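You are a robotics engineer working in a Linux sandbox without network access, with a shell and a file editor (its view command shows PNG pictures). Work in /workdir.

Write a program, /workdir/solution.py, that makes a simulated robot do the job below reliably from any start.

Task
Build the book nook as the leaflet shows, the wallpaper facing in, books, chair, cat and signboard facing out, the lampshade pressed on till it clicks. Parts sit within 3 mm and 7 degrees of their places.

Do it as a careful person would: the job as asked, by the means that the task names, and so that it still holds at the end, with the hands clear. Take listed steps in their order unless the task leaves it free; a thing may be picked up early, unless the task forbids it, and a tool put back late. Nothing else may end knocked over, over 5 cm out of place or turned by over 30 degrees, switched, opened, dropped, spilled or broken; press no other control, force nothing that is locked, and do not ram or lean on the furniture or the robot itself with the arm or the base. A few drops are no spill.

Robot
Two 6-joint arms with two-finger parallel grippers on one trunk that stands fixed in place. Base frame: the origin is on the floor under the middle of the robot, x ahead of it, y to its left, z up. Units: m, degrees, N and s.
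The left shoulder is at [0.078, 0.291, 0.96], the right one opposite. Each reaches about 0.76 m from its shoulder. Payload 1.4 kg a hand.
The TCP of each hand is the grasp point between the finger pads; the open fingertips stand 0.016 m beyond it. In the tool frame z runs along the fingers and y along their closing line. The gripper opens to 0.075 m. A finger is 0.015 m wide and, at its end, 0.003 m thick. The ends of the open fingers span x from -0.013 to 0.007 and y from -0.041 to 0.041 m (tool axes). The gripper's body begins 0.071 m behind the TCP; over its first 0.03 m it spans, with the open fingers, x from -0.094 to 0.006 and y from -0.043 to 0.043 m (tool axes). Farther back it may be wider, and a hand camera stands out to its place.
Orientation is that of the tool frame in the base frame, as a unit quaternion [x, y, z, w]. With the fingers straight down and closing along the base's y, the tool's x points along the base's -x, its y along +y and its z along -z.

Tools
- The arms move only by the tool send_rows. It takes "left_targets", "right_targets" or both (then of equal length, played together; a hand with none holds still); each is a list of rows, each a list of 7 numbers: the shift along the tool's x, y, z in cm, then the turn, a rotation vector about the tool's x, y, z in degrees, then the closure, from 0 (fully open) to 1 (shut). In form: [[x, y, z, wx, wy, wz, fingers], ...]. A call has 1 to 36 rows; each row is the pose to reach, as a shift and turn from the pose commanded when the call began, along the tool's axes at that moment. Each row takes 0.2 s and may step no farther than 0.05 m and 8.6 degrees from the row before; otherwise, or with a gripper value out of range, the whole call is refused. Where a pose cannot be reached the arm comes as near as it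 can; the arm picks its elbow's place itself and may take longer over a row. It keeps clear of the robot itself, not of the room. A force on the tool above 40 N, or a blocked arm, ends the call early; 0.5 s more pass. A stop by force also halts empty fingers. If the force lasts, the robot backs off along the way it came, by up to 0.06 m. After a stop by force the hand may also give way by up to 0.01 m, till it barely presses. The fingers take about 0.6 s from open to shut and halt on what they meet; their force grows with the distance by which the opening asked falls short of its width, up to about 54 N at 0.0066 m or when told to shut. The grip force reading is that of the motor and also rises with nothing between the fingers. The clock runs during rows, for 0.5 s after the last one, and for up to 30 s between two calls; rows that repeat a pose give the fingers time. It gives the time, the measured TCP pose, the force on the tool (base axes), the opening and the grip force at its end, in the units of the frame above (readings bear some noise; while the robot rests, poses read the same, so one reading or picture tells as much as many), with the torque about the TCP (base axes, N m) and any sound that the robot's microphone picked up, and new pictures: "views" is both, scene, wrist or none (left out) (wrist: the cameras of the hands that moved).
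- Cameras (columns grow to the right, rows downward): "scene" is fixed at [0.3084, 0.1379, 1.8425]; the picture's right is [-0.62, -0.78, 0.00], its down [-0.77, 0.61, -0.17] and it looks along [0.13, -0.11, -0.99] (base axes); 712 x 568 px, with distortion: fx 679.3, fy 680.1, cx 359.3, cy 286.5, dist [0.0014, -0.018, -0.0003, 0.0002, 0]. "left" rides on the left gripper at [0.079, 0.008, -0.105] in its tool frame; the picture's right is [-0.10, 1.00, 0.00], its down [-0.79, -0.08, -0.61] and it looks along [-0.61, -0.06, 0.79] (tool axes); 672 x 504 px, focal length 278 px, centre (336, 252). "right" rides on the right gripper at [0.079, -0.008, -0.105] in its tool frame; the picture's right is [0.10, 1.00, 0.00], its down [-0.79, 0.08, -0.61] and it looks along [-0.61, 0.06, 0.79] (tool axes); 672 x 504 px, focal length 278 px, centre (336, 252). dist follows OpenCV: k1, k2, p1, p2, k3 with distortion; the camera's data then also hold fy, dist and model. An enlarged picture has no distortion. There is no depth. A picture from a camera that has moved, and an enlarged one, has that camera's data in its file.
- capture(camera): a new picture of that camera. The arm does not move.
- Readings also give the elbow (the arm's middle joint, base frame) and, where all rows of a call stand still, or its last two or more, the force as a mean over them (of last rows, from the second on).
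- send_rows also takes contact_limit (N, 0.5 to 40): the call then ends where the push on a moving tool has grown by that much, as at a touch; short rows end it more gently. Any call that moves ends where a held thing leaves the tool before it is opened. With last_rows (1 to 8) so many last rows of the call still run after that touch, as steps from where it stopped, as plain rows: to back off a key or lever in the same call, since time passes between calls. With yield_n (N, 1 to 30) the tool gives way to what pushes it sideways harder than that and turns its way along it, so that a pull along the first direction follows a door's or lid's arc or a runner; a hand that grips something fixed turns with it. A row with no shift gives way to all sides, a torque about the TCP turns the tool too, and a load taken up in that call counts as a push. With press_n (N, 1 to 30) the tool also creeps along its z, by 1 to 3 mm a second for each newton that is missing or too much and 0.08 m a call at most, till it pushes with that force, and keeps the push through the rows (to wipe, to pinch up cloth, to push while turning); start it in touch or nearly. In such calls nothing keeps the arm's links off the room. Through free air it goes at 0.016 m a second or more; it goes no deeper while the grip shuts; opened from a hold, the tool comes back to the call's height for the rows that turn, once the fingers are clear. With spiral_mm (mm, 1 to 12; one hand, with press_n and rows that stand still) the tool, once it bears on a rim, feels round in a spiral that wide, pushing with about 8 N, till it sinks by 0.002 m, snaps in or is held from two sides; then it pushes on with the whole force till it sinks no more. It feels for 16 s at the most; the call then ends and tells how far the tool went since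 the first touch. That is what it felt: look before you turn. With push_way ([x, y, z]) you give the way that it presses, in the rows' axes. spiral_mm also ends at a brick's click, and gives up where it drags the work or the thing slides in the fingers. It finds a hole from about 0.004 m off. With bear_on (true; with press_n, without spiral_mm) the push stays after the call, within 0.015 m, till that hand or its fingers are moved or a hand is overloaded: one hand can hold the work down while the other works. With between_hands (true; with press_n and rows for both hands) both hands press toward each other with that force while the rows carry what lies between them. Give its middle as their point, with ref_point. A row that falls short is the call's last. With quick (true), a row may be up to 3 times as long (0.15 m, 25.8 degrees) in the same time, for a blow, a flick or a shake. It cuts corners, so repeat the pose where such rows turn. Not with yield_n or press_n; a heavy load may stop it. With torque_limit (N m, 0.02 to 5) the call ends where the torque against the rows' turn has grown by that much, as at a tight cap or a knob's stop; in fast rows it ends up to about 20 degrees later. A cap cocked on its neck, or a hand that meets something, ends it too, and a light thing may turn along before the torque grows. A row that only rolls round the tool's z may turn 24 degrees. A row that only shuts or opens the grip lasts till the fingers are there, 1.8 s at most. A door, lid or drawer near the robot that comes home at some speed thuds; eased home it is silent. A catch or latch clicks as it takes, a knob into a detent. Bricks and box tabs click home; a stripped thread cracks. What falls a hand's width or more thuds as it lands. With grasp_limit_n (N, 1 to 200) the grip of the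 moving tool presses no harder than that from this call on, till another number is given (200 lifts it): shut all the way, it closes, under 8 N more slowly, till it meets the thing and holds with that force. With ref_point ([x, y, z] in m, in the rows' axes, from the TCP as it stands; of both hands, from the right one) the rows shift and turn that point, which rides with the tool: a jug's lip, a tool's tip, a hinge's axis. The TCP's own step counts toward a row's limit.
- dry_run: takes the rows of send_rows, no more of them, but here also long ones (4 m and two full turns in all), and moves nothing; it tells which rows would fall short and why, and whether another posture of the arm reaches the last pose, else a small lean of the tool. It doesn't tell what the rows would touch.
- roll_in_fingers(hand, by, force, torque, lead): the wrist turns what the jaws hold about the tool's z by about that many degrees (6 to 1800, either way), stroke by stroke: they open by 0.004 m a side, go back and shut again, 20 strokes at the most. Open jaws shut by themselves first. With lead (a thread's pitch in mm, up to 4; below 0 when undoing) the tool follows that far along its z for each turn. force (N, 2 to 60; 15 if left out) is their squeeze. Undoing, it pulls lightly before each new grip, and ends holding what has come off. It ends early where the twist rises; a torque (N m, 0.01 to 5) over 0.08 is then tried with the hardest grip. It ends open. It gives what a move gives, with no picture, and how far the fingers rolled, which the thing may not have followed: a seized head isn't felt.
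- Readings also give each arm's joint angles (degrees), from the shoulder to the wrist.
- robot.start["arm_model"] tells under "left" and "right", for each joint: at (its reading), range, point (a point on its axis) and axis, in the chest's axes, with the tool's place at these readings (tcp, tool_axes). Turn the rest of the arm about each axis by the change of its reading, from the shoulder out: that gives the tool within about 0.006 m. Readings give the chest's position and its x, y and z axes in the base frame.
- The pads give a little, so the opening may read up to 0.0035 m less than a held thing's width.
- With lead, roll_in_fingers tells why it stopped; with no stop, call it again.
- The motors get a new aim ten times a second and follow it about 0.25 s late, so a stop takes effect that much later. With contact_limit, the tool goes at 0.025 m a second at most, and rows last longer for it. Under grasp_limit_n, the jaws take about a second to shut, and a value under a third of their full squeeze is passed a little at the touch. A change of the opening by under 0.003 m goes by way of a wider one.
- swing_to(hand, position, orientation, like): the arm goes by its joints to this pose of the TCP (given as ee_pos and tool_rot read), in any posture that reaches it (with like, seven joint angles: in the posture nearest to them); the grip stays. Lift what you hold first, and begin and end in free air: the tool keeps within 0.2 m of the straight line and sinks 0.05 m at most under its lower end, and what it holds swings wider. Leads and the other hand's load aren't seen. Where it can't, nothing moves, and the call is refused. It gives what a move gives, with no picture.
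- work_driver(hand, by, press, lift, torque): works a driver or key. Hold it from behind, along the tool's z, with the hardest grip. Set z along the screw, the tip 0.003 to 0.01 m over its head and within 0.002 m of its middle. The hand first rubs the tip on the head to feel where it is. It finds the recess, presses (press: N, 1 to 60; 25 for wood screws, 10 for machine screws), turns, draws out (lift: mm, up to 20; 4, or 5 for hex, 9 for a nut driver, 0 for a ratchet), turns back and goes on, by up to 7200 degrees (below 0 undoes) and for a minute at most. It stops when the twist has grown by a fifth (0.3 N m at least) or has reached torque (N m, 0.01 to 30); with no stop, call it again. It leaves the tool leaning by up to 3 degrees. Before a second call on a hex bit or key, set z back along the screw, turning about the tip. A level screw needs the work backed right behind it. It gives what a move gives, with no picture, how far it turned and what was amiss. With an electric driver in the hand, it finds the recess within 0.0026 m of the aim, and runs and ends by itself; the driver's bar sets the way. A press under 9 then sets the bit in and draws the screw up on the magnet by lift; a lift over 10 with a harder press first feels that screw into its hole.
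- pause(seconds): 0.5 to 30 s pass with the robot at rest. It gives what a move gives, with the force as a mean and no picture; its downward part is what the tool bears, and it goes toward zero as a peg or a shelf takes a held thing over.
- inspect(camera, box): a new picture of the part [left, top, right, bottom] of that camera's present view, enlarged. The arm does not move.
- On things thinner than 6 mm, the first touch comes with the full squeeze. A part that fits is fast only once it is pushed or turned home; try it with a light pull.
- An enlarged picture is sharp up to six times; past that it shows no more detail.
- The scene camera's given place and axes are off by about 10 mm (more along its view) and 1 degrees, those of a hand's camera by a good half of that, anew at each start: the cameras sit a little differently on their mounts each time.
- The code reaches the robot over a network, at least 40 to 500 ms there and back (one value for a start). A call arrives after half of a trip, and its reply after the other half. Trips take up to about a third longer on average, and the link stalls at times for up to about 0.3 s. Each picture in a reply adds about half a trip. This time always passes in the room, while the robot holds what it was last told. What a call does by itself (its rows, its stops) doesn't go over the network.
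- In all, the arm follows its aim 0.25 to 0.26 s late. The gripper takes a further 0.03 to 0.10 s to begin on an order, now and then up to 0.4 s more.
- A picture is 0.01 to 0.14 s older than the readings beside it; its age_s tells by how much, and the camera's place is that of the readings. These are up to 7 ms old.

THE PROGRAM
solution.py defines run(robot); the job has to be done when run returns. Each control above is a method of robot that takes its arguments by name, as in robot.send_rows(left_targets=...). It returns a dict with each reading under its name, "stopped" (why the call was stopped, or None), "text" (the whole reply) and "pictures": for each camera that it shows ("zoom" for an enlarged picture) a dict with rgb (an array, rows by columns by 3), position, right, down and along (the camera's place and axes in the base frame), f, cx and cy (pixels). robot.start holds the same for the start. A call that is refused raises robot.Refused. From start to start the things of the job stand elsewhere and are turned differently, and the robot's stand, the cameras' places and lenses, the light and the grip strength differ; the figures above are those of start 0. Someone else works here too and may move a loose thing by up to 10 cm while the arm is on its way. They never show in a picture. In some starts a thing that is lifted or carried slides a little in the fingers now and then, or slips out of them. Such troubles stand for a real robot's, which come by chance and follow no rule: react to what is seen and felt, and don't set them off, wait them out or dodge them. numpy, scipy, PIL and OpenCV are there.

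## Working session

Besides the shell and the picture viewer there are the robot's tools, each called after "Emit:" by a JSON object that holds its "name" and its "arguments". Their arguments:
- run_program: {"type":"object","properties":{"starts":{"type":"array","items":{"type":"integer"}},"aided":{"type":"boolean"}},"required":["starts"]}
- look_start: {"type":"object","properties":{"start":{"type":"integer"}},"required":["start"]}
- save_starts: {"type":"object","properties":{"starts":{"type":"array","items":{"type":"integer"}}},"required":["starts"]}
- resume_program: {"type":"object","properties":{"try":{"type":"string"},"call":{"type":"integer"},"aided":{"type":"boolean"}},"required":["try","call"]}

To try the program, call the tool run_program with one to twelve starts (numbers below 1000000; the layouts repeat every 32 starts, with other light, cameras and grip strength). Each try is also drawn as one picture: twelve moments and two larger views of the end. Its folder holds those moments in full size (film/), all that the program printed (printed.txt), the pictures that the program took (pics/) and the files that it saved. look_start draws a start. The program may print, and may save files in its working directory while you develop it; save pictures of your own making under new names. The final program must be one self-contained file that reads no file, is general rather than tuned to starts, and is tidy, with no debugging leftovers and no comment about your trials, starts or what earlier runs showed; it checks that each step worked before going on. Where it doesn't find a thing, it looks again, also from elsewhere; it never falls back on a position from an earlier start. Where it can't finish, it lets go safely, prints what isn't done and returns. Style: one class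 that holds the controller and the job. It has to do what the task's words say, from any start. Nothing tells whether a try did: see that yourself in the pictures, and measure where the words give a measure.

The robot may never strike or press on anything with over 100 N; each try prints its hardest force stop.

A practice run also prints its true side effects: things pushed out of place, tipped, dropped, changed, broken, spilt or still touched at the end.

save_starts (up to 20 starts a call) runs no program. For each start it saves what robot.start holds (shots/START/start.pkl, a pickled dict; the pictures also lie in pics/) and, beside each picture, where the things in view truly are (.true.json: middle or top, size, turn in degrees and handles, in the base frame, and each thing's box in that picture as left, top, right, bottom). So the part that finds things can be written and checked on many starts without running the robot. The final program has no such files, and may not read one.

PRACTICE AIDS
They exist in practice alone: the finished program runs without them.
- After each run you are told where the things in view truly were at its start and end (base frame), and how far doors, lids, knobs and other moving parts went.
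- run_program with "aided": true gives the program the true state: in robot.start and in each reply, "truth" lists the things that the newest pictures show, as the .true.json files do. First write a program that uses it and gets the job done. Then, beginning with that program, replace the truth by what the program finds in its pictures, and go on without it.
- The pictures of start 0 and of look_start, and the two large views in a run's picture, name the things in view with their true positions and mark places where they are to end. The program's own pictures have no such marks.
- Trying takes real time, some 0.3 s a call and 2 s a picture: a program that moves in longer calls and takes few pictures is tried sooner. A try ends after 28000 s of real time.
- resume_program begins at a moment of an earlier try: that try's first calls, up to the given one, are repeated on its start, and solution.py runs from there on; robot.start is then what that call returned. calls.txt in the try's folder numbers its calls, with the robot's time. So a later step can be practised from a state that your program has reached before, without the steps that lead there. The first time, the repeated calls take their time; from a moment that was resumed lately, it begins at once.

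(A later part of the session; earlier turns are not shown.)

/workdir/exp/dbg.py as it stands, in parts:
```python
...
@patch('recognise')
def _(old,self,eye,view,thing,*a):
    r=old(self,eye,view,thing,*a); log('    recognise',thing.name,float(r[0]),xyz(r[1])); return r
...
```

Emit:
{"name": "run_program", "arguments": {"starts": [14,15,19,20,21,49,64,68,70,71,72,75]}}

```text
start 14: the program ran to its end; ended at 587 s after 267 calls; force stops 0; side effects: none; picture: runs/037_start14/film.png
truly, at the start (base frame, m): model floor middle [0.513, 0.038, 0.75], turned 92.0 degrees; model bookshelf middle [0.48, -0.347, 0.757], turned 70.0 degrees; model bookshelf middle [0.467, -0.139, 0.757], turned 49.0 degrees; model bookshelf middle [0.555, -0.308, 0.757], turned -52.0 degrees; model armchair middle [0.531, -0.106, 0.761], turned 179.0 degrees; model pot plant middle [0.603, -0.231, 0.752], turned 35.0 degrees; model lamp stand middle [0.382, -0.106, 0.773], turned -72.0 degrees; model footstool middle [0.341, -0.198, 0.747], turned 105.0 degrees; model table leg middle [0.351, -0.357, 0.754], turned 172.0 degrees; model table disc middle [0.475, -0.235, 0.747], turned 101.0 degrees; model teapot middle [0.522, -0.234, 0.748], turned -132.0 degrees; model window wall middle [0.565, 0.234, 0.809], turned -114.0 degrees; model picture wall middle [0.526, 0.251, 0.813], turned -114.0 degrees; model clock wall middle [0.488, 0.269, 0.813], turned -114.0 degrees; model signboard middle [0.38, 0.366, 0.762], turned -91.0 degrees; model railing middle [0.377, 0.26, 0.762], turned -91.0 degrees
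truly, at the end (base frame, m): model floor middle [0.378, 0.019, 0.75], turned 91.0 degrees; model bookshelf middle [0.336, -0.02, 0.772], turned 91.0 degrees; model bookshelf middle [0.336, -0.02, 0.802], turned 91.0 degrees; model bookshelf middle [0.336, -0.021, 0.832], turned 91.0 degrees; model armchair middle [0.356, 0.038, 0.779], turned 91.0 degrees; model pot plant middle [0.336, -0.02, 0.857], turned 66.0 degrees; model lamp stand middle [0.335, 0.074, 0.788], turned -40.0 degrees; model footstool middle [0.341, -0.198, 0.747], turned 105.0 degrees; model table leg middle [0.351, -0.357, 0.754], turned 172.0 degrees; model table disc middle [0.475, -0.235, 0.747], turned 101.0 degrees; model teapot middle [0.522, -0.234, 0.748], turned -132.0 degrees; model window wall middle [0.565, 0.234, 0.809], turned -114.0 degrees; model picture wall middle [0.526, 0.251, 0.813], turned -114.0 degrees; model clock wall middle [0.488, 0.269, 0.813], turned -114.0 degrees; model signboard middle [0.38, 0.366, 0.762], turned -91.0 degrees; model railing middle [0.377, 0.26, 0.762], turned -91.0 degrees
Trouble: the blue shelf is not where it was
Trouble: the armchair is not in its seat
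Trouble: the armchair is out of reach
Trouble: the armchair is out of reach
Trouble: the armchair is out of reach
Trouble: the armchair is out of reach
Trouble: the armchair is out of reach
Trouble: the armchair is out of reach
Trouble: the armchair is out of reach
Trouble: the armchair is out of reach
Not done: armchair, footstool, table leg, table disc, teapot, railing, cat, window wall, picture wall, clock wall, back beam, front beam, signboard.
seated 6

start 15: the program ran to its end; ended at 2326 s after 1037 calls; force stops 0; side effects: none; picture: runs/037_start15/film.png
truly, at the start (base frame, m): model floor middle [0.518, 0.078, 0.75], turned 101.0 degrees; model bookshelf middle [0.604, -0.229, 0.757], turned -112.0 degrees; model bookshelf middle [0.546, -0.09, 0.757], turned 67.0 degrees; model bookshelf middle [0.557, -0.355, 0.757], turned 161.0 degrees; model armchair middle [0.618, -0.071, 0.761], turned 82.0 degrees; model pot plant middle [0.412, -0.253, 0.752], turned -4.0 degrees; model lamp stand middle [0.44, -0.3, 0.773], turned -16.0 degrees; model footstool middle [0.36, -0.28, 0.747], turned -31.0 degrees; model table leg middle [0.541, -0.235, 0.754], turned 64.0 degrees; model table disc middle [0.475, -0.238, 0.747], turned -18.0 degrees; model teapot middle [0.488, -0.114, 0.748], turned -6.0 degrees; model window wall middle [0.591, 0.283, 0.809], turned -96.0 degrees; model picture wall middle [0.549, 0.288, 0.813], turned -96.0 degrees; model clock wall middle [0.507, 0.292, 0.813], turned -96.0 degrees; model signboard middle [0.42, 0.424, 0.762], turned -104.0 degrees; model railing middle [0.394, 0.321, 0.762], turned -104.0 degrees
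truly, at the end (base frame, m): model floor middle [0.386, 0.022, 0.75], turned 101.0 degrees; model bookshelf middle [0.351, -0.024, 0.772], turned 101.0 degrees; model bookshelf middle [0.351, -0.024, 0.802], turned 101.0 degrees; model bookshelf middle [0.35, -0.025, 0.832], turned 101.0 degrees; model armchair middle [0.369, 0.039, 0.776], turned 101.0 degrees; model pot plant middle [0.35, -0.025, 0.857], turned 21.0 degrees; model lamp stand middle [0.335, 0.069, 0.788], turned 40.0 degrees; model footstool middle [0.411, 0.047, 0.762], turned -22.0 degrees; model table leg middle [0.4, -0.004, 0.769], turned -31.0 degrees; model table disc middle [0.4, -0.004, 0.786], turned -52.0 degrees; model teapot middle [0.4, -0.005, 0.796], turned 101.0 degrees; model window wall middle [0.328, 0.011, 0.81], turned 101.0 degrees; model picture wall middle [0.401, -0.051, 0.814], turned -169.0 degrees; model clock wall middle [0.373, 0.096, 0.814], turned 11.0 degrees; model signboard middle [0.432, 0.031, 0.892], turned 101.0 degrees; model railing middle [0.438, 0.071, 0.763], turned 101.0 degrees
Trouble: the armchair is not where it was
Trouble: the front beam does not go into its seat
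Trouble: the front beam does not go into its seat
Trouble: the front beam does not go into its seat
Trouble: the front beam does not go into its seat
The book nook is built.
seated 19

start 19: the program ran to its end; ended at 1115 s after 604 calls; force stops 0; side effects: none; picture: runs/037_start19/film.png
truly, at the start (base frame, m): model floor middle [0.564, 0.217, 0.75], turned -1.0 degrees; model bookshelf middle [0.624, 0.086, 0.757], turned -123.0 degrees; model bookshelf middle [0.43, 0.044, 0.757], turned -160.0 degrees; model bookshelf middle [0.523, -0.089, 0.757], turned -153.0 degrees; model armchair middle [0.545, 0.089, 0.761], turned -165.0 degrees; model pot plant middle [0.353, 0.023, 0.752], turned -139.0 degrees; model lamp stand middle [0.597, 0.021, 0.773], turned 179.0 degrees; model footstool middle [0.366, -0.169, 0.747], turned 21.0 degrees; model table leg middle [0.415, -0.138, 0.754], turned -145.0 degrees; model table disc middle [0.418, -0.022, 0.747], turned -126.0 degrees; model teapot middle [0.604, -0.12, 0.748], turned 127.0 degrees; model window wall middle [0.544, 0.39, 0.809], turned -92.0 degrees; model picture wall middle [0.502, 0.391, 0.813], turned -92.0 degrees; model clock wall middle [0.46, 0.393, 0.813], turned -92.0 degrees; model signboard middle [0.374, 0.48, 0.762], turned -93.0 degrees; model railing middle [0.368, 0.374, 0.762], turned -93.0 degrees
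truly, at the end (base frame, m): model floor middle [0.419, 0.181, 0.75], turned -65.0 degrees; model bookshelf middle [0.442, 0.234, 0.772], turned -65.0 degrees; model bookshelf middle [0.442, 0.234, 0.802], turned -65.0 degrees; model bookshelf middle [0.442, 0.235, 0.832], turned -65.0 degrees; model armchair middle [0.44, 0.169, 0.776], turned -65.0 degrees; model pot plant middle [0.442, 0.234, 0.857], turned -101.0 degrees; model lamp stand middle [0.481, 0.148, 0.788], turned -172.0 degrees; model footstool middle [0.402, 0.152, 0.762], turned 45.0 degrees; model table leg middle [0.4, 0.203, 0.769], turned -112.0 degrees; model table disc middle [0.4, 0.203, 0.786], turned -87.0 degrees; model teapot middle [0.4, 0.203, 0.796], turned -65.0 degrees; model window wall middle [0.474, 0.206, 0.81], turned -65.0 degrees; model picture wall middle [0.387, 0.249, 0.814], turned 25.0 degrees; model clock wall middle [0.45, 0.113, 0.815], turned -155.0 degrees; model signboard middle [0.377, 0.161, 0.893], turned -65.0 degrees; model railing middle [0.381, 0.121, 0.763], turned -65.0 degrees
Trouble: the table leg is not where it was
The book nook is built.
seated 19

start 20: the program ran to its end; ended at 1339 s after 693 calls; force stops 0; side effects: none; picture: runs/037_start20/film.png
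truly, at the start (base frame, m): model floor middle [0.514, 0.078, 0.75], turned -80.0 degrees; model bookshelf middle [0.575, -0.101, 0.757], turned -165.0 degrees; model bookshelf middle [0.451, -0.157, 0.757], turned 31.0 degrees; model bookshelf middle [0.416, -0.069, 0.757], turned 61.0 degrees; model armchair middle [0.688, -0.216, 0.761], turned 121.0 degrees; model lamp stand middle [0.476, -0.054, 0.773], turned -5.0 degrees; model footstool middle [0.346, -0.077, 0.747], turned 106.0 degrees; model table leg middle [0.449, -0.271, 0.754], turned 125.0 degrees; model table disc middle [0.533, -0.197, 0.747], turned -15.0 degrees; model teapot middle [0.492, -0.29, 0.748], turned 24.0 degrees; model window wall middle [0.579, 0.276, 0.809], turned -127.0 degrees; model picture wall middle [0.545, 0.301, 0.813], turned -127.0 degrees; model clock wall middle [0.512, 0.327, 0.813], turned -127.0 degrees; model signboard middle [0.376, 0.398, 0.762], turned -86.0 degrees; model railing middle [0.383, 0.292, 0.762], turned -86.0 degrees; model cat middle [0.388, 0.22, 0.77], turned -86.0 degrees
truly, at the end (base frame, m): model floor middle [0.391, 0.068, 0.75], turned -170.0 degrees; model bookshelf middle [0.436, 0.032, 0.772], turned -170.0 degrees; model bookshelf middle [0.436, 0.032, 0.802], turned -170.0 degrees; model bookshelf middle [0.436, 0.033, 0.832], turned -170.0 degrees; model armchair middle [0.375, 0.051, 0.776], turned -169.0 degrees; model pot plant middle [0.436, 0.033, 0.857], turned -4.0 degrees; model lamp stand middle [0.343, 0.017, 0.788], turned 35.0 degrees; model footstool middle [0.367, 0.092, 0.762], turned -109.0 degrees; model table leg middle [0.417, 0.081, 0.769], turned -118.0 degrees; model table disc middle [0.417, 0.08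, 0.786], turned -140.0 degrees; model teapot middle [0.417, 0.08, 0.796], turned -169.0 degrees; model window wall middle [0.402, 0.009, 0.81], turned -170.0 degrees; model picture wall middle [0.465, 0.082, 0.814], turned -79.0 degrees; model clock wall middle [0.317, 0.055, 0.814], turned 100.0 degrees; model signboard middle [0.383, 0.114, 0.892], turned -169.0 degrees; model railing middle [0.343, 0.12, 0.763], turned -169.0 degrees
Trouble: the footstool is not where it was
Trouble: the footstool is not where it was
Trouble: the footstool is not where it was
Trouble: the footstool is not where it was
Trouble: the footstool is not where it was
The book nook is built.
seated 19

start 21: the program ran to its end; ended at 17 s after 12 calls; force stops 0; side effects: none; picture: runs/037_start21/film.png
truly, at the start (base frame, m): model floor middle [0.452, 0.078, 0.75], turned -89.0 degrees; model bookshelf middle [0.356, -0.282, 0.757], turned 116.0 degrees; model bookshelf middle [0.287, -0.107, 0.757], turned -107.0 degrees; model bookshelf middle [0.348, -0.202, 0.757], turned -66.0 degrees; model armchair middle [0.589, -0.29, 0.761], turned 179.0 degrees; model pot plant middle [0.51, -0.329, 0.752], turned 54.0 degrees; model lamp stand middle [0.514, -0.07, 0.773], turned -34.0 degrees; model footstool middle [0.454, -0.267, 0.747], turned -137.0 degrees; model table leg middle [0.565, -0.11, 0.754], turned 165.0 degrees; model table disc middle [0.505, -0.211, 0.747], turned 136.0 degrees; model teapot middle [0.414, -0.04, 0.748], turned -91.0 degrees; model window wall middle [0.563, 0.285, 0.809], turned -101.0 degrees; model picture wall middle [0.521, 0.293, 0.813], turned -101.0 degrees; model clock wall middle [0.48, 0.301, 0.813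], turned -101.0 degrees; model signboard middle [0.377, 0.422, 0.762], turned -82.0 degrees; model railing middle [0.392, 0.317, 0.762], turned -82.0 degrees
truly, at the end (base frame, m): model floor middle [0.452, 0.078, 0.75], turned -89.0 degrees; model bookshelf middle [0.356, -0.282, 0.757], turned 116.0 degrees; model bookshelf middle [0.287, -0.107, 0.757], turned -107.0 degrees; model bookshelf middle [0.348, -0.202, 0.757], turned -66.0 degrees; model armchair middle [0.589, -0.29, 0.761], turned 179.0 degrees; model pot plant middle [0.51, -0.329, 0.752], turned 54.0 degrees; model lamp stand middle [0.514, -0.07, 0.773], turned -34.0 degrees; model footstool middle [0.454, -0.267, 0.747], turned -137.0 degrees; model table leg middle [0.565, -0.11, 0.754], turned 165.0 degrees; model table disc middle [0.505, -0.211, 0.747], turned 136.0 degrees; model teapot middle [0.414, -0.04, 0.748], turned -91.0 degrees; model window wall middle [0.563, 0.285, 0.809], turned -101.0 degrees; model picture wall middle [0.521, 0.293, 0.813], turned -101.0 degrees; model clock wall middle [0.48, 0.301, 0.813], turned -101.0 degrees; model signboard middle [0.377, 0.422, 0.762], turned -82.0 degrees; model railing middle [0.392, 0.317, 0.762], turned -82.0 degrees
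     ~^^^^^^^^^^^^
TypeError: _() got an unexpected keyword argument 'mistakes'

seated 0

start 49: the program ran to its end; ended at 958 s after 519 calls; force stops 0; side effects: none; picture: runs/037_start49/film.png
truly, at the start (base frame, m): model floor middle [0.581, 0.016, 0.75], turned -95.0 degrees; model bookshelf middle [0.501, -0.257, 0.757], turned -69.0 degrees; model bookshelf middle [0.562, -0.157, 0.757], turned 162.0 degrees; model bookshelf middle [0.394, -0.163, 0.757], turned 34.0 degrees; model armchair middle [0.62, -0.336, 0.761], turned 137.0 degrees; model pot plant middle [0.538, -0.107, 0.752], turned -175.0 degrees; model lamp stand middle [0.688, -0.353, 0.773], turned 49.0 degrees; model footstool middle [0.407, -0.228, 0.747], turned 179.0 degrees; model table leg middle [0.501, -0.181, 0.754], turned -76.0 degrees; model table disc middle [0.434, -0.324, 0.747], turned 157.0 degrees; model teapot middle [0.516, -0.341, 0.748], turned -45.0 degrees; model window wall middle [0.608, 0.215, 0.809], turned -128.0 degrees; model picture wall middle [0.575, 0.241, 0.813], turned -128.0 degrees; model clock wall middle [0.542, 0.267, 0.813], turned -128.0 degrees; model signboard middle [0.408, 0.363, 0.762], turned -91.0 degrees; model railing middle [0.407, 0.257, 0.762], turned -91.0 degrees
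truly, at the end (base frame, m): model floor middle [0.43, -0.015, 0.75], turned -83.0 degrees; model bookshelf middle [0.467, 0.027, 0.772], turned -83.0 degrees; model bookshelf middle [0.467, 0.027, 0.802], turned -83.0 degrees; model bookshelf middle [0.467, 0.026, 0.832], turned -83.0 degrees; model armchair middle [0.446, -0.034, 0.776], turned -83.0 degrees; model pot plant middle [0.467, 0.026, 0.857], turned -154.0 degrees; model lamp stand middle [0.478, -0.066, 0.788], turned 70.0 degrees; model footstool middle [0.404, -0.038, 0.762], turned 125.0 degrees; model table leg middle [0.418, 0.011, 0.769], turned 124.0 degrees; model table disc middle [0.418, 0.011, 0.786], turned 163.0 degrees; model teapot middle [0.418, 0.011, 0.796], turned -83.0 degrees; model window wall middle [0.489, -0.008, 0.81], turned -83.0 degrees; model picture wall middle [0.42, 0.062, 0.815], turned 7.0 degrees; model clock wall middle [0.506, 0.152, 0.757], turned -155.0 degrees; model signboard middle [0.408, 0.363, 0.762], turned -90.0 degrees; model railing middle [0.374, -0.06, 0.763], turned -83.0 degrees
Trouble: the clock wall left the hand
Trouble: the clock wall cannot be found
Trouble: the clock wall cannot be found
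Trouble: the clock wall cannot be found
Trouble: the clock wall cannot be found
Trouble: the clock wall cannot be found
Trouble: the clock wall cannot be found
Trouble: the clock wall cannot be found
Trouble: the clock wall cannot be found
Not done: clock wall, back beam, front beam, signboard.
seated 15

start 64: the program ran to its end; ended at 1003 s after 569 calls; force stops 0; side effects: none; picture: runs/037_start64/film.png
truly, at the start (base frame, m): model floor middle [0.563, 0.114, 0.75], turned -87.0 degrees; model bookshelf middle [0.689, 0.014, 0.757], turned -61.0 degrees; model bookshelf middle [0.419, -0.047, 0.757], turned 50.0 degrees; model bookshelf middle [0.504, -0.09, 0.757], turned -81.0 degrees; model armchair middle [0.451, -0.179, 0.761], turned -162.0 degrees; model pot plant middle [0.481, -0.012, 0.752], turned -46.0 degrees; model lamp stand middle [0.516, -0.154, 0.773], turned 97.0 degrees; model footstool middle [0.652, -0.2, 0.747], turned 1.0 degrees; model table leg middle [0.45, -0.233, 0.754], turned 36.0 degrees; model table disc middle [0.579, -0.053, 0.747], turned -41.0 degrees; model teapot middle [0.668, 0.104, 0.748], turned 168.0 degrees; model window wall middle [0.616, 0.302, 0.809], turned -102.0 degrees; model picture wall middle [0.575, 0.311, 0.813], turned -102.0 degrees; model clock wall middle [0.534, 0.319, 0.813], turned -102.0 degrees; model signboard middle [0.417, 0.447, 0.762], turned -84.0 degrees; model railing middle [0.428, 0.342, 0.762], turned -84.0 degrees
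truly, at the end (base frame, m): model floor middle [0.437, 0.115, 0.75], turned -87.0 degrees; model bookshelf middle [0.477, 0.155, 0.772], turned -87.0 degrees; model bookshelf middle [0.477, 0.155, 0.802], turned -87.0 degrees; model bookshelf middle [0.477, 0.155, 0.832], turned -87.0 degrees; model armchair middle [0.451, 0.096, 0.776], turned -87.0 degrees; model pot plant middle [0.477, 0.155, 0.857], turned -41.0 degrees; model lamp stand middle [0.481, 0.061, 0.788], turned 116.0 degrees; model footstool middle [0.409, 0.094, 0.762], turned 35.0 degrees; model table leg middle [0.428, 0.143, 0.769], turned 55.0 degrees; model table disc middle [0.428, 0.143, 0.786], turned -52.0 degrees; model teapot middle [0.427, 0.143, 0.796], turned -87.0 degrees; model window wall middle [0.497, 0.118, 0.81], turned -87.0 degrees; model picture wall middle [0.433, 0.19, 0.814], turned 3.0 degrees; model clock wall middle [0.44, 0.04, 0.815], turned -177.0 degrees; model signboard middle [0.391, 0.113, 0.892], turned -87.0 degrees; model railing middle [0.378, 0.075, 0.763], turned -87.0 degrees
Trouble: the back beam is not where it was
The book nook is built.
seated 19

start 68: the program ran to its end; ended at 1266 s after 644 calls; force stops 0; side effects: none; picture: runs/037_start68/film.png
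truly, at the start (base frame, m): model floor middle [0.509, 0.075, 0.75], turned 109.0 degrees; model bookshelf middle [0.435, -0.165, 0.757], turned -148.0 degrees; model bookshelf middle [0.288, -0.178, 0.757], turned 178.0 degrees; model bookshelf middle [0.481, -0.264, 0.757], turned -134.0 degrees; model armchair middle [0.396, -0.293, 0.761], turned 157.0 degrees; model pot plant middle [0.383, -0.093, 0.752], turned 161.0 degrees; model lamp stand middle [0.339, -0.115, 0.773], turned -132.0 degrees; model footstool middle [0.346, -0.18, 0.747], turned -49.0 degrees; model table leg middle [0.551, -0.135, 0.754], turned -72.0 degrees; model table disc middle [0.549, -0.255, 0.747], turned 58.0 degrees; model teapot middle [0.473, -0.075, 0.748], turned 120.0 degrees; model window wall middle [0.544, 0.304, 0.809], turned -74.0 degrees; model picture wall middle [0.504, 0.293, 0.813], turned -74.0 degrees; model clock wall middle [0.464, 0.281, 0.813], turned -74.0 degrees; model signboard middle [0.37, 0.4, 0.762], turned -94.0 degrees; model railing middle [0.363, 0.295, 0.762], turned -94.0 degrees
truly, at the end (base frame, m): model floor middle [0.386, 0.037, 0.75], turned 80.0 degrees; model bookshelf middle [0.337, 0.007, 0.772], turned 80.0 degrees; model bookshelf middle [0.337, 0.008, 0.802], turned 81.0 degrees; model bookshelf middle [0.337, 0.008, 0.832], turned 81.0 degrees; model armchair middle [0.375, 0.059, 0.776], turned 80.0 degrees; model pot plant middle [0.337, 0.009, 0.857], turned -125.0 degrees; model lamp stand middle [0.354, 0.1, 0.788], turned -126.0 degrees; model footstool middle [0.417, 0.052, 0.762], turned -87.0 degrees; model table leg middle [0.389, 0.008, 0.769], turned 145.0 degrees; model table disc middle [0.389, 0.008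, 0.786], turned 95.0 degrees; model teapot middle [0.389, 0.008, 0.796], turned 81.0 degrees; model window wall middle [0.326, 0.047, 0.81], turned 80.0 degrees; model picture wall middle [0.374, -0.037, 0.814], turned 170.0 degrees; model clock wall middle [0.399, 0.111, 0.814], turned -10.0 degrees; model signboard middle [0.43, 0.03, 0.892], turned 81.0 degrees; model railing middle [0.451, 0.065, 0.763], turned 81.0 degrees
Trouble: the pot plant is not where it was
Trouble: the armchair does not go into its seat
The book nook is built.
seated 19

start 70: the program ran to its end; ended at 1301 s after 650 calls; force stops 0; side effects: none; picture: runs/037_start70/film.png
truly, at the start (base frame, m): model floor middle [0.569, 0.15, 0.75], turned -101.0 degrees; model bookshelf middle [0.657, -0.154, 0.757], turned -16.0 degrees; model bookshelf middle [0.676, 0.003, 0.757], turned 145.0 degrees; model bookshelf middle [0.571, -0.003, 0.757], turned 8.0 degrees; model armchair middle [0.527, -0.144, 0.761], turned -106.0 degrees; model pot plant middle [0.693, 0.159, 0.752], turned 43.0 degrees; model lamp stand middle [0.49, 0.005, 0.773], turned -150.0 degrees; model footstool middle [0.384, -0.152, 0.747], turned 35.0 degrees; model table leg middle [0.445, -0.223, 0.754], turned -63.0 degrees; model table disc middle [0.435, 0.002, 0.747], turned 84.0 degrees; model teapot middle [0.469, -0.084, 0.748], turned -158.0 degrees; model window wall middle [0.612, 0.435, 0.809], turned -65.0 degrees; model picture wall middle [0.574, 0.417, 0.813], turned -65.0 degrees; model clock wall middle [0.536, 0.399, 0.813], turned -65.0 degrees; model signboard middle [0.432, 0.516, 0.762], turned -88.0 degrees; model railing middle [0.435, 0.41, 0.762],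 turned -88.0 degrees
truly, at the end (base frame, m): model floor middle [0.427, 0.178, 0.75], turned -89.0 degrees; model bookshelf middle [0.47, 0.216, 0.772], turned -89.0 degrees; model bookshelf middle [0.47, 0.216, 0.802], turned -89.0 degrees; model bookshelf middle [0.47, 0.216, 0.832], turned -89.0 degrees; model armchair middle [0.441, 0.158, 0.776], turned -89.0 degrees; model pot plant middle [0.47, 0.216, 0.857], turned 43.0 degrees; model lamp stand middle [0.47, 0.123, 0.788], turned -150.0 degrees; model footstool middle [0.4, 0.158, 0.762], turned 65.0 degrees; model table leg middle [0.419, 0.206, 0.769], turned -49.0 degrees; model table disc middle [0.418, 0.206, 0.786], turned 113.0 degrees; model teapot middle [0.418, 0.206, 0.796], turned -91.0 degrees; model window wall middle [0.487, 0.178, 0.81], turned -89.0 degrees; model picture wall middle [0.426, 0.253, 0.814], turned 1.0 degrees; model clock wall middle [0.428, 0.103, 0.815], turned -179.0 degrees; model signboard middle [0.381, 0.177, 0.892], turned -89.0 degrees; model railing middle [0.368, 0.14, 0.763], turned -89.0 degrees
Trouble: the teapot is not where it was
Trouble: the clock wall has moved
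The book nook is built.
seated 19

start 71: the program ran to its end; ended at 1098 s after 575 calls; force stops 0; side effects: none; picture: runs/037_start71/film.png
truly, at the start (base frame, m): model floor middle [0.547, 0.035, 0.75], turned -69.0 degrees; model bookshelf middle [0.492, -0.148, 0.757], turned 96.0 degrees; model bookshelf middle [0.493, -0.242, 0.757], turned 62.0 degrees; model bookshelf middle [0.386, -0.113, 0.757], turned -165.0 degrees; model armchair middle [0.563, -0.251, 0.761], turned 133.0 degrees; model pot plant middle [0.432, -0.192, 0.752], turned 86.0 degrees; model lamp stand middle [0.598, -0.141, 0.773], turned -171.0 degrees; model footstool middle [0.343, -0.267, 0.747], turned -14.0 degrees; model table leg middle [0.414, -0.366, 0.754], turned 162.0 degrees; model table disc middle [0.369, -0.192, 0.747], turned 73.0 degrees; model teapot middle [0.45, -0.097, 0.748], turned 111.0 degrees; model window wall middle [0.536, 0.253, 0.809], turned -83.0 degrees; model picture wall middle [0.494, 0.247, 0.813], turned -83.0 degrees; model clock wall middle [0.452, 0.242, 0.813], turned -83.0 degrees; model signboard middle [0.364, 0.372, 0.762], turned -94.0 degrees; model railing middle [0.357, 0.267, 0.762], turned -94.0 degrees
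truly, at the end (base frame, m): model floor middle [0.389, 0.04, 0.75], turned -5.0 degrees; model bookshelf middle [0.355, 0.087, 0.772], turned -5.0 degrees; model bookshelf middle [0.355, 0.087, 0.802], turned -5.0 degrees; model bookshelf middle [0.355, 0.088, 0.832], turned -5.0 degrees; model armchair middle [0.41, 0.052, 0.776], turned -6.0 degrees; model pot plant middle [0.354, 0.087, 0.857], turned 114.0 degrees; model lamp stand middle [0.448, 0.077, 0.788], turned -100.0 degrees; model footstool middle [0.406, 0.01, 0.762], turned 27.0 degrees; model table disc middle [0.36, 0.035, 0.786], turned 113.0 degrees; model teapot middle [0.36, 0.036, 0.796], turned -5.0 degrees; model window wall middle [0.395, 0.1, 0.81], turned -5.0 degrees; model picture wall middle [0.314, 0.047, 0.814], turned 85.0 degrees; model clock wall middle [0.464, 0.033, 0.815], turned -95.0 degrees; model signboard middle [0.385, -0.005, 0.892], turned -6.0 degrees; model railing middle [0.421, -0.023, 0.763], turned -5.0 degrees; model cat middle [0.334, -0.001, 0.771], turned -5.0 degrees
Trouble: the floor is not where it was
The book nook is built.
seated 19

start 72: the program ran to its end; ended at 1290 s after 732 calls; force stops 0; side effects: none; picture: runs/037_start72/film.png
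truly, at the start (base frame, m): model floor middle [0.555, 0.121, 0.75], turned -93.0 degrees; model bookshelf middle [0.64, 0.28, 0.757], turned 77.0 degrees; model bookshelf middle [0.567, -0.052, 0.757], turned -31.0 degrees; model bookshelf middle [0.365, 0.157, 0.757], turned 96.0 degrees; model armchair middle [0.496, -0.055, 0.761], turned 61.0 degrees; model pot plant middle [0.414, -0.085, 0.752], turned 156.0 degrees; model lamp stand middle [0.581, -0.171, 0.773], turned -15.0 degrees; model footstool middle [0.442, -0.175, 0.747], turned 154.0 degrees; model table leg middle [0.744, -0.261, 0.754], turned 85.0 degrees; model table disc middle [0.393, 0.006, 0.747], turned -66.0 degrees; model teapot middle [0.648, -0.032, 0.748], turned 69.0 degrees; model window wall middle [0.579, 0.371, 0.809], turned -88.0 degrees; model picture wall middle [0.537, 0.37, 0.813], turned -88.0 degrees; model clock wall middle [0.496, 0.368, 0.813], turned -88.0 degrees; model signboard middle [0.412, 0.449, 0.762], turned -92.0 degrees; model railing middle [0.408, 0.343, 0.762], turned -92.0 degrees
truly, at the end (base frame, m): model floor middle [0.458, 0.13, 0.75], turned -65.0 degrees; model bookshelf middle [0.48, 0.183, 0.772], turned -65.0 degrees; model bookshelf middle [0.48, 0.183, 0.802], turned -65.0 degrees; model bookshelf middle [0.481, 0.183, 0.832], turned -65.0 degrees; model armchair middle [0.479, 0.118, 0.776], turned -65.0 degrees; model pot plant middle [0.481, 0.182, 0.857], turned 178.0 degrees; model lamp stand middle [0.519, 0.097, 0.788], turned 11.0 degrees; model footstool middle [0.441, 0.1, 0.762], turned 177.0 degrees; model table leg middle [0.439, 0.152, 0.769], turned 121.0 degrees; model table disc middle [0.44, 0.151, 0.786],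 turned -25.0 degrees; model teapot middle [0.439, 0.151, 0.796], turned -66.0 degrees; model window wall middle [0.512, 0.155, 0.81], turned -65.0 degrees; model picture wall middle [0.426, 0.198, 0.814], turned 25.0 degrees; model clock wall middle [0.489, 0.062, 0.814], turned -155.0 degrees; model signboard middle [0.416, 0.111, 0.892], turned -65.0 degrees; model railing middle [0.42, 0.07, 0.763], turned -65.0 degrees
The book nook is built.
seated 19

start 75: the program ran to its end; ended at 1726 s after 705 calls; force stops 0; side effects: none; picture: runs/037_start75/film.png
truly, at the start (base frame, m): model floor middle [0.553, 0.11, 0.75], turned -91.0 degrees; model bookshelf middle [0.672, 0.285, 0.757], turned 95.0 degrees; model bookshelf middle [0.683, 0.176, 0.757], turned -116.0 degrees; model bookshelf middle [0.519, -0.17, 0.757], turned 102.0 degrees; model armchair middle [0.682, 0.065, 0.761], turned -6.0 degrees; model pot plant middle [0.455, 0.004, 0.752], turned -7.0 degrees; model lamp stand middle [0.592, -0.198, 0.773], turned 28.0 degrees; model footstool middle [0.499, -0.256, 0.747], turned -55.0 degrees; model table leg middle [0.456, -0.096, 0.754], turned -116.0 degrees; model table disc middle [0.431, -0.044, 0.747], turned 89.0 degrees; model teapot middle [0.464, -0.192, 0.748], turned -57.0 degrees; model window wall middle [0.582, 0.301, 0.809], turned -95.0 degrees; model picture wall middle [0.54, 0.305, 0.813], turned -95.0 degrees; model clock wall middle [0.498, 0.309, 0.813], turned -95.0 degrees; model signboard middle [0.393, 0.448, 0.762], turned -89.0 degrees; model railing middle [0.394, 0.342, 0.762], turned -89.0 degrees
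truly, at the end (base frame, m): model floor middle [0.431, 0.123, 0.75], turned -92.0 degrees; model bookshelf middle [0.475, 0.161, 0.772], turned -91.0 degrees; model bookshelf middle [0.474, 0.16, 0.802], turned -91.0 degrees; model bookshelf middle [0.474, 0.16, 0.832], turned -91.0 degrees; model armchair middle [0.444, 0.103, 0.776], turned -92.0 degrees; model pot plant middle [0.475, 0.16, 0.857], turned 37.0 degrees; model lamp stand middle [0.471, 0.066, 0.788], turned 41.0 degrees; model footstool middle [0.402, 0.104, 0.762], turned 63.0 degrees; model table leg middle [0.424, 0.151, 0.769], turned -89.0 degrees; model table disc middle [0.424, 0.151, 0.786], turned 72.0 degrees; model teapot middle [0.424, 0.151, 0.796], turned -91.0 degrees; model window wall middle [0.491, 0.122, 0.81], turned -92.0 degrees; model picture wall middle [0.433, 0.198, 0.814], turned -2.0 degrees; model clock wall middle [0.428, 0.048, 0.815], turned 178.0 degrees; model signboard middle [0.385, 0.125, 0.892], turned -92.0 degrees; model railing middle [0.37, 0.087, 0.763], turned -92.0 degrees
Trouble: the fingers missed the green shelf
Trouble: there is no free way for the left hand
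Trouble: the table disc is not where it was
Trouble: the table disc is not where it was
Trouble: the table disc is not where it was
Trouble: the table disc is not where it was
Trouble: the clock wall has moved
The book nook is built.
seated 19
```

```bash
cd /workdir && python3 tmp/sum.py 037 | cut -c1-1100
```

```text
14 stow front | stow back | slide floor@98 | red she:3 | green s:3 | !blue shelf is not where it was c157 p70 | blue sh:3 | pot pla:3 | lamp st:3 | lampsha:3 | !armchair is not in its seat c256 p109 | armchai:3 NOT [ -1.2   2.8   3.2 -14.5   0.3   0.3] | !armchair is out of reach c260 p110 | !armchair is out of reach c261 p111 | !armchair is out of reach c262 p112 | !armchair is out of reach c263 p113 | !armchair is out of reach c264 p114 | !armchair is out of reach c265 p115 | !armchair is out of reach c266 p116 | !armchair is out of reach c267 p117 | END t542 c267 p117 cpu102 rss2
15 stow front | stow back | slide floor@96 | red she:3 | green s:3 | blue sh:3 | pot pla:3 | lamp st:3 | lampsha:4 | stow armchair | !armchair is not where it was c246 p108 | armchai:4 | watch | footsto:4 | watch | table l:4 | watch | table d:3 | watch | teapot:3 | railing:3 | cat:3 | slide wall@416 | window :5 | picture:3 | slide wall@483 | clock w:3 | watch | back be:7 | watch | watch | stow front | !front beam does not go into its seat c637 p237 | watch | watch | stow front | !front beam does not go into its seat c734 p263 | watch | watch | stow front | !front beam does not go into its seat c823 p287 | watch | watch | stow front | !front beam does not go into its seat c914 p311 | watch | watch | front b:18 | signboa:5 | END t2326 c1037 p345 cpu164 rs
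19 stow front | stow back | stow armchair | slide floor@118 | red she:3 | green s:3 | blue sh:3 | pot pla:3 | lamp st:3 | lampsha:3 | armchai:4 | footsto:3 | !table leg is not where it was c291 p119 | table l:3 | table d:3 | stow teapot | watch | watch | teapot:10 | railing:4 | cat:3 | slide wall@439 | window :3 | picture:3 | slide wall@502 | clock w:3 | back be:3 | front b:4 | signboa:3 | END t1115 c604 p226 cpu102 rss
20 stow front | stow back | slide floor@149 | watch | red she:5 | green s:3 | blue sh:3 | pot pla:3 | lamp st:4 | lampsha:3 | stow armchair | armchai:5 | !footstool is not where it was c342 p158 | !footstool is not where it was c350 p162 | !footstool is not where it was c356 p165 | !footstool is not where it was c362 p168 | !footstool is not where it was c368 p171 | watch | footsto:4 | table l:4 | table d:5 | teapot:4 | railing:3 | cat:3 | window :3 | slide wall@526 | picture:4 | slide wall@568 | clock w:4 | back be:6 | front b:6 | signboa:3 | END t1339 c693 p282 cpu119 rss
21 EXC in survey / in find / in <lambda> TypeError: _() got an unexpected keyword argument 'mistakes' | END t11 c12 p8 cpu6 rss206 ['r
49 stow front | stow back | slide floor@101 | red she:5 | green s:5 | blue sh:3 | pot pla:3 | lamp st:5 | lampsha:3 | stow armchair | armchai:4 | footsto:3 | table l:4 | table d:3 | teapot:4 | railing:3 | cat:4 | slide wall@404 | watch | window :5 | picture:5 | slide wall@480 | !clock wall left hand c508 p199 | !clock wall cannot be found c512 p200 | !clock wall cannot be found c513 p201 | !clock wall cannot be found c514 p202 | !clock wall cannot be found c515 p203 | !clock wall cannot be found c516 p204 | !clock wall cannot be found c517 p205 | !clock wall cannot be found c518 p206 | !clock wall cannot be found c519 p207 | END t954 c519 p207 cpu86 rss20
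64 stow front | stow back | slide floor@101 | stow red | red she:5 | green s:5 | blue sh:5 | pot pla:3 | lamp st:3 | lampsha:3 | armchai:5 | footsto:3 | table l:3 | table d:3 | teapot:3 | railing:3 | cat:3 | slide wall@401 | window :3 | picture:3 | slide wall@459 | clock w:4 | !back beam is not where it was c503 p193 | back be:3 | front b:3 | signboa:3 | END t1002 c569 p216 cpu88 rss2
68 stow front | slide floor@87 | watch | red she:4 | green s:4 | blue sh:3 | !pot plant is not where it was c172 p80 | pot pla:3 | lamp st:3 | lampsha:3 | watch | watch | watch | stow armchair | !armchair does not go into its seat c309 p129 | watch | armchai:3 | watch | footsto:3 | watch | table l:4 | watch | table d:3 | watch | teapot:3 | railing:3 | cat:3 | window :4 | picture:5 | clock w:3 | watch | back be:9 | front b:3 | watch | signboa:4 | END t1266 c644 p241 cpu114 rss
70 stow front | stow back | slide floor@93 | stow red | red she:4 | stow green | green s:3 | blue sh:3 | pot pla:3 | lamp st:6 | lampsha:5 | armchai:3 | footsto:3 | table l:3 | table d:3 | !teapot is not where it was c355 p144 | teapot:3 | railing:3 | cat:3 | slide wall@426 | window :3 | picture:4 | slide wall@490 | slide wall@505 | slide wall@520 | !clock wall has moved c539 p207 | clock w:3 | back be:3 | watch | front b:8 | signboa:3 | END t1301 c650 p242 cpu93 rss2
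71 stow front | stow back | slide floor@92 | watch | red she:3 | green s:3 | blue sh:3 | watch | pot pla:3 | lamp st:3 | lampsha:3 | stow armchair | armchai:3 | watch | footsto:3 | watch | table l:3 | table d:4 | watch | teapot:3 | railing:3 | cat:3 | window :3 | picture:4 | clock w:7 | watch | back be:9 | front b:5 | !floor is not where it was c557 p211 | signboa:3 | END t1098 c575 p217 cpu103 rss
72 stow blue | stow front | stow back | slide floor@112 | stow red | red she:5 | green s:3 | blue sh:3 | pot pla:3 | watch | lamp st:9 | lampsha:3 | stow armchair | armchai:3 | footsto:3 | table l:3 | watch | watch | table d:14 | stow teapot | watch | watch | teapot:13 | railing:5 | cat:3 | slide wall@537 | window :3 | picture:5 | slide wall@608 | clock w:3 | back be:3 | front b:5 | signboa:3 | END t1290 c732 p263 cpu114 rss
75 stow back | stow front | slide floor@101 | slide wall@122 | stow red | red she:4 | !fingers missed green shelf c184 p80 | !there is no free way for left hand c197 p84 | green s:5 | blue sh:5 | pot pla:3 | lamp st:3 | lampsha:3 | stow armchair | armchai:3 | footsto:3 | table l:3 | !table disc is not where it was c373 p148 | !table disc is not where it was c381 p151 | !table disc is not where it was c389 p154 | !table disc is not where it was c397 p157 | table d:3 | teapot:3 | watch | railing:3 | watch | cat:3 | slide wall@492 | !clock wall has moved c494 p190 | slide wall@498 | window :4 | picture:3 | slide wall@559 | clock w:3 | back be:3 | watch | watch | front b:13 | signboa:3 | END t1726 c705 p254 cpu152 rss
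```

```bash
cd /workdir && sed -i 's/^def _(old,self,eye,view,thing,\*a):/def _(old,self,eye,view,thing,*a,**k):/; s/r=old(self,eye,view,thing,\*a); log(.    recognise/r=old(self,eye,view,thing,*a,**k); log('"'"'    recognise/' exp/dbg.py && grep -n "recognise" exp/dbg.py; awk '/> take .* armchair/{f=1} f' runs/037_start14/log.txt | head -50 | cut -c1-190; cat tmp/p.py
```

```text
58:@patch('recognise')
60:    r=old(self,eye,view,thing,*a,**k); log('    recognise',thing.name,float(r[0]),xyz(r[1])); return r
> take right armchair lean 0 head 270 skew 0 [ 528.5 -105.9  739.9  179.5] t479 c233 cpu49
      fit p102 r armchair 0.96 n280 d [ 0.8 -0.8 -0.2  0.6  0.1 -0.3] sd [2.3 2.8 1.7 0.2 0.3 0.5] 0.0s
      fit p103 r armchair 0.93 n295 d [ 1.5 -1.3 -0.4  0.2 -0.1  0. ] sd [0.9 1.1 1.  0.2 0.2 0.3] 0.0s
      fit p104 r armchair 0.93 n275 d [ 0.3 -1.4  5.1 -1.  -0.7 -0.8] sd [1.  1.  0.7 1.1 0.9 0.9] 0.0s
> mount armchair gap 36.7 in hand [  1.7   0.5 -34.6   0.   -1.1  89.1] t493 c241 cpu50
      fit p105 r floor 0.69 n427 d [ 1.2  1.   1.   0.2 -0.4  0.2] sd [1.7 1.7 1.5 0.3 0.3 0.3] 0.1s
      fit p105 r floor 0.71 n421 d [ 1.2  1.   1.   0.2 -0.4  0.2] sd [4.4 4.4 1.5 0.3 0.3 2. ] 0.1s
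      fit p105 r floor 0.70 n422 d [ 1.2  1.   1.   0.2 -0.4  0.2] sd [20.1 20.1  1.5  0.3  0.3  6. ] 0.2s
      fit p105 r armchair 0.63 n212 d [-0.2  2.   3.6  1.1  0.1 -0.1] sd [0.2 0.4 0.6 0.3 0.3 0.2] 0.0s
      fit p105 r armchair 0.64 n215 d [-0.3  2.2  3.9  1.2  0.3 -0.2] sd [0.9 2.6 2.7 6.  2.  3.6] 0.1s
      fit p105 r armchair 0.65 n215 d [-0.3  2.2  4.   1.1  0.3 -0.2] sd [0.9 2.6 6.1 6.  2.  3.6] 0.0s
    look p105 armchair before [-1.7  0.2 19.4 -2.5 -0.4  0.3] after [-2.8 -0.5 18.7 -2.   0.1  0. ] 
      fit p106 r floor 0.65 n423 d [-0.4  0.4 -1.1  0.1 -0.  -0.1] sd [0.6 0.6 0.4 0.1 0.1 0.2] 0.1s
      fit p106 r floor 0.65 n423 d [-0.4  0.4 -1.   0.1 -0.  -0.1] sd [4.1 4.1 0.4 0.1 0.1 2. ] 0.1s
      fit p106 r floor 0.64 n421 d [-0.4  0.4 -1.   0.1 -0.  -0.1] sd [20.  20.   0.4  0.1  0.1  6. ] 0.2s
      fit p106 r armchair 0.57 n212 d [-0.2  1.7  2.8  0.6  0.1  0. ] sd [0.2 0.4 0.6 0.3 0.3 0.2] 0.0s
      fit p106 r armchair 0.57 n214 d [-0.2  1.9  3.2  0.6  0.1  0. ] sd [0.9 2.6 2.7 6.  2.  3.6] 0.1s
      fit p106 r armchair 0.58 n212 d [-0.2  1.9  3.3  0.6  0.1 -0. ] sd [0.9 2.6 6.1 6.  2.  3.6] 0.0s
    look p106 armchair before [ 0.2 -0.5  9.1 -1.5 -1.2  0.3] after [ 0.6 -0.8 10.  -1.6 -1.2  0.3] UNSEEN
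      fit p107 r floor 0.64 n404 d [-0.4  1.  -0.2  0.2  0.2  0.1] sd [0.8 0.8 0.6 0.1 0.1 0.3] 0.1s
      fit p107 r floor 0.65 n403 d [-0.4  1.  -0.3  0.2  0.2  0.1] sd [4.1 4.1 0.6 0.1 0.1 2. ] 0.1s
      fit p107 r floor 0.65 n403 d [-0.4  1.  -0.3  0.2  0.2  0.1] sd [20.  20.   0.6  0.1  0.1  6. ] 0.2s
      fit p107 r armchair 0.49 n212 d [-0.2  1.7  2.8  0.8  0.1  0. ] sd [0.2 0.4 0.6 0.3 0.4 0.2] 0.0s
      fit p107 r armchair 0.50 n213 d [-0.3  1.9  3.   0.9  0.2  0. ] sd [0.9 2.6 2.7 6.  2.  3.6] 0.1s
      fit p107 r armchair 0.51 n213 d [-0.3  2.   3.1  0.8  0.2  0. ] sd [0.9 2.6 6.1 6.  2.  3.6] 0.0s
    look p107 armchair before [-1.   1.5  0.2  0.3  0.2  0. ] after [-0.6  0.5  0.6  0.1  0.  -0.1] UNSEEN
  > let_go t505 c248 cpu52
      fit p108 r floor 0.60 n485 d [-0.3  0.1  1.1 -0.   0.  -0. ] sd [0.7 0.7 0.6 0.1 0.1 0.1] 0.1s
      fit p108 r floor 0.60 n486 d [-0.3  0.1  1.1 -0.   0.  -0. ] sd [4.1 4.1 0.6 0.1 0.1 2. ] 0.1s
      fit p108 r armchair 0.29 n214 d [-0.8 -0.2 -0.   0.1 -0.2  0.4] sd [0.5 0.5 0.3 0.5 0.5 0.9] 0.0s
      fit p108 r armchair 0.49 n143 d [ -0.5   1.9   2.3 -14.1  -0.4   0.1] sd [3.  3.  3.  5.  5.  5.1] 0.0s
      fit p109 l floor 0.69 n544 d [-1.1  0.7 -0.8  0.2  0.1  0. ] sd [1.7 2.  1.4 0.3 0.3 0.3] 0.1s
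      fit p109 l floor 0.69 n550 d [-1.1  0.7 -0.8  0.2  0.1  0. ] sd [4.3 4.5 1.4 0.3 0.3 2. ] 0.1s
      fit p109 l armchair 0.08 n336 d [ 0.5 -0.4  0.  -0.3 -0.6  0.5] sd [0.5 0.5 0.3 0.5 0.5 0.9] 0.0s
      fit p109 l armchair 0.87 n332 d [ -1.2   2.8   3.2 -14.5   0.3   0.3] sd [3.  3.  3.  5.  5.  5.1] 0.1s
!! TROUBLE the armchair is not in its seat t529 c256 p109
    APPROVE p109 armchair False [ -1.2   2.8   3.2 -14.5   0.3   0.3]
> review t531 c257 cpu52
  > explore [] t542 c260 cpu53
!! TROUBLE the armchair is out of reach t542 c260 p110
> review t542 c260 cpu59
  > explore [] t542 c261 cpu60
!! TROUBLE the armchair is out of reach t542 c261 p111
> review t542 c261 cpu65
  > explore [] t542 c262 cpu66
!! TROUBLE the armchair is out of reach t542 c262 p112
> review t542 c262 cpu72
  > explore [] t542 c263 cpu72
!! TROUBLE the armchair is out of reach t542 c263 p113
> review t542 c263 cpu78
# montage of overlay pictures: python3 tmp/p.py RUN 33/168 36/48 ...
import sys,cv2,numpy as np
run=sys.argv[1]; ims=[]
for a in sys.argv[2:]:
    s,n=a.split('/'); im=cv2.resize(cv2.imread(f'/workdir/runs/{run}_start{s}/p{int(n):03d}.jpg'),(560,420),interpolation=cv2.INTER_AREA); cv2.putText(im,a,(4,16),0,.55,(0,255,255),2); ims.append(im)
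c=3 if len(ims)>4 or len(ims)==3 else 2
while len(ims)%c: ims.append(0*ims[0])
cv2.imwrite('/workdir/tmp/a.png',np.vstack([np.hstack(ims[i:i+c]) for i in range(0,len(ims),c)]))
```

```bash
cd /workdir && awk '/> slide wall.* c480/{f=1} f' runs/037_start49/log.txt | head -70 | cut -c1-200
```

```text
> slide wall rack [523.7 220.7 754.8 -85.8] [ 559.5  224.6  754.7 -145.4] t902 c480 cpu82
  > take left clock wall lean 15 head 180 skew 0 [481.9 217.6 754.9 -85.4] t902 c480 cpu82
      fit p190 l clock wall 0.95 n125 d [-1.2 -1.5 -1.2 -0.3  0.2  0. ] sd [2.  2.  1.4 0.3 0.2 0.3] 0.0s
      fit p190 l wall rack 0.97 n266 d [-0.6  0.1 -0.6 -0.   0.1  0. ] sd [0.7 0.3 0.5 0.1 0.2 0.1] 0.0s
      fit p190 l clock wall 0.93 n127 d [ 0.08 -0.02  0.11 -0.04  0.02 -0.01] sd [0.28 0.17 0.3  0.08 0.1  0.09] 0.0s
      fit p191 l clock wall 0.96 n109 d [-0.22  0.23 -0.46 -0.04  0.04 -0.01] sd [0.9 1.  0.8 0.2 0.1 0.2] 0.0s
      fit p191 l wall rack 0.98 n293 d [-0.18  0.2  -0.07  0.04  0.05 -0.02] sd [0.5 0.2 0.4 0.1 0.1 0.1] 0.0s
      fit p191 l clock wall 0.95 n114 d [ 0.03 -0.04 -0.01 -0.03  0.   -0.  ] sd [0.23 0.16 0.24 0.07 0.09 0.08] 0.0s
      fit p192 l wall rack 0.99 n236 d [-0.9 -0.6  1.1  1.4  0.2  1. ] sd [2.9 2.9 1.5 1.8 1.8 2.3] 0.0s
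      fit p192 l clock wall 0.98 n109 d [-0.2 -0.7 -0.3 -0.5  0.   0.6] sd [1.1 1.9 0.5 0.9 0.5 0.9] 0.1s
      fit p193 l wall rack 1.00 n235 d [ 0.5 -0.   0.3  0.4  0.1 -0.2] sd [2.  2.  1.2 1.5 1.5 2. ] 0.1s
      fit p193 l clock wall 0.99 n112 d [-0.13  0.01 -0.3   0.02 -0.02 -0.09] sd [0.31 0.19 0.42 0.1  0.12 0.12] 0.0s
      fit p194 l wall rack 0.99 n231 d [ 0.44  0.21  0.06 -0.2  -0.22 -0.08] sd [2.  2.  1.2 1.5 1.5 2. ] 0.1s
      fit p194 l clock wall 0.98 n108 d [ 0.    0.05 -0.08  0.07 -0.   -0.08] sd [0.27 0.15 0.38 0.08 0.09 0.09] 0.0s
      fit p195 l wall rack 0.90 n230 d [-0.   0.1 -0.5 -0.8  0.1  0.1] sd [2.  2.  1.2 1.5 1.5 2. ] 0.0s
      fit p195 l clock wall 0.98 n108 d [ 0.05  0.04  0.05  0.07  0.   -0.03] sd [0.25 0.14 0.35 0.07 0.08 0.08] 0.0s
  > let_go t926 c497 cpu83
      fit p196 l clock wall 0.99 n140 d [-1.4 -0.4 -2.3 -0.3 -0.1 -0.5] sd [3.1 2.8 1.6 1.  1.  2. ] 0.1s
      fit p196 l wall rack 0.90 n345 d [-0.18  0.17  0.42  0.15  0.06  0.18] sd [1.3 0.4 0.7 0.2 0.2 0.3] 0.0s
> take left clock wall lean 47 head 180 skew 0 [ 537.5  258.8  754.8 -144.5] t930 c500 cpu84
      fit p197 l clock wall 0.98 n108 d [-0.6 -0.2 -1.1  0.  -0.   0.2] sd [2.  2.4 1.8 0.3 0.3 0.3] 0.0s
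      fit p197 l wall rack 0.94 n229 d [-0.28 -0.2  -0.31 -0.09 -0.08  0.11] sd [0.9 0.3 0.4 0.1 0.1 0.1] 0.0s
      fit p197 l clock wall 0.97 n108 d [-0.11  0.06 -0.01 -0.   -0.   -0.  ] sd [0.47 0.18 0.23 0.09 0.12 0.09] 0.0s
      fit p198 l clock wall 0.99 n98 d [ 0.6  0.6 -0.3  0.  -0.  -0.1] sd [0.9 1.  0.9 0.2 0.1 0.2] 0.0s
      fit p198 l wall rack 0.97 n219 d [ 0.1  -0.12 -0.28 -0.02 -0.08  0.1 ] sd [0.7 0.2 0.3 0.1 0.1 0.1] 0.0s
      fit p198 l clock wall 0.99 n97 d [ 0.11  0.05  0.1  -0.01 -0.02 -0.02] sd [0.44 0.16 0.19 0.08 0.1  0.09] 0.0s
      fit p199 l clock wall 0.98 n109 d [-0.08 -0.39 -0.1  -0.1   0.05  0.23] sd [1.1 2.  0.5 0.9 0.5 0.9] 0.0s
> mount clock wall gap 4.1 in hand [ -59.7    0.4 -101.4  -71.6    0.3 -165. ] t940 c507 cpu84
      call 508 stopped in row 10 (left hand): the held thing left the tool; the commanded pose is now the measured one ['stopped in row 10 (left hand): the held thing left the tool; the commanded pose
!! TROUBLE the clock wall left the hand t944 c508 p199
> review t945 c509 cpu84
  > explore [] t954 c512 cpu84
!! TROUBLE the clock wall cannot be found t954 c512 p200
> review t954 c512 cpu84
  > explore [] t954 c513 cpu85
!! TROUBLE the clock wall cannot be found t954 c513 p201
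> review t954 c513 cpu85
  > explore [] t954 c514 cpu85
!! TROUBLE the clock wall cannot be found t954 c514 p202
> review t954 c514 cpu85
  > explore [] t954 c515 cpu85
!! TROUBLE the clock wall cannot be found t954 c515 p203
> review t954 c515 cpu85
  > explore [] t954 c516 cpu85
!! TROUBLE the clock wall cannot be found t954 c516 p204
> review t954 c516 cpu85
  > explore [] t954 c517 cpu85
!! TROUBLE the clock wall cannot be found t954 c517 p205
> review t954 c517 cpu85
  > explore [] t954 c518 cpu86
!! TROUBLE the clock wall cannot be found t954 c518 p206
> review t954 c518 cpu86
  > explore [] t954 c519 cpu86
!! TROUBLE the clock wall cannot be found t954 c519 p207
END t954 c519 p207 cpu86 rss205 ['clock wall', 'back beam', 'front beam', 'signboard']
```

```bash
cd /workdir && python3 tmp/p.py 037 14/103 14/104 14/105 14/107 14/108 14/109 && cp tmp/a.png tmp/b.png && python3 - <<'EOF'
import glob,cv2,numpy as np
d='/workdir/runs/037_start49'
fs=sorted(glob.glob(d+'/pics/*_zoom.png'))
ims=[cv2.resize(cv2.imread(fs[n-1]),(712,568)) for n in (199,200)]
cv2.imwrite('/workdir/tmp/a.png',np.hstack(ims))
EOF
grep -a "call 508" runs/037_start49/log.txt | cut -c1-600; sed -n '506,510p' runs/037_start49/calls.txt | cut -c1-300; ls runs/037_start49/film
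```

```text
      call 508 stopped in row 10 (left hand): the held thing left the tool; the commanded pose is now the measured one ['stopped in row 10 (left hand): the held thing left the tool; the commanded pose is now the measured one']
506 940.4 s send_rows
507 940.7 s inspect
508 943.6 s send_rows
509 945.4 s send_rows
510 946.4 s swing_to
00_0s.png
01_25s.png
02_65s.png
03_95s.png
04_149s.png
05_212s.png
06_313s.png
07_391s.png
08_538s.png
09_668s.png
10_873s.png
11_958s.png
```

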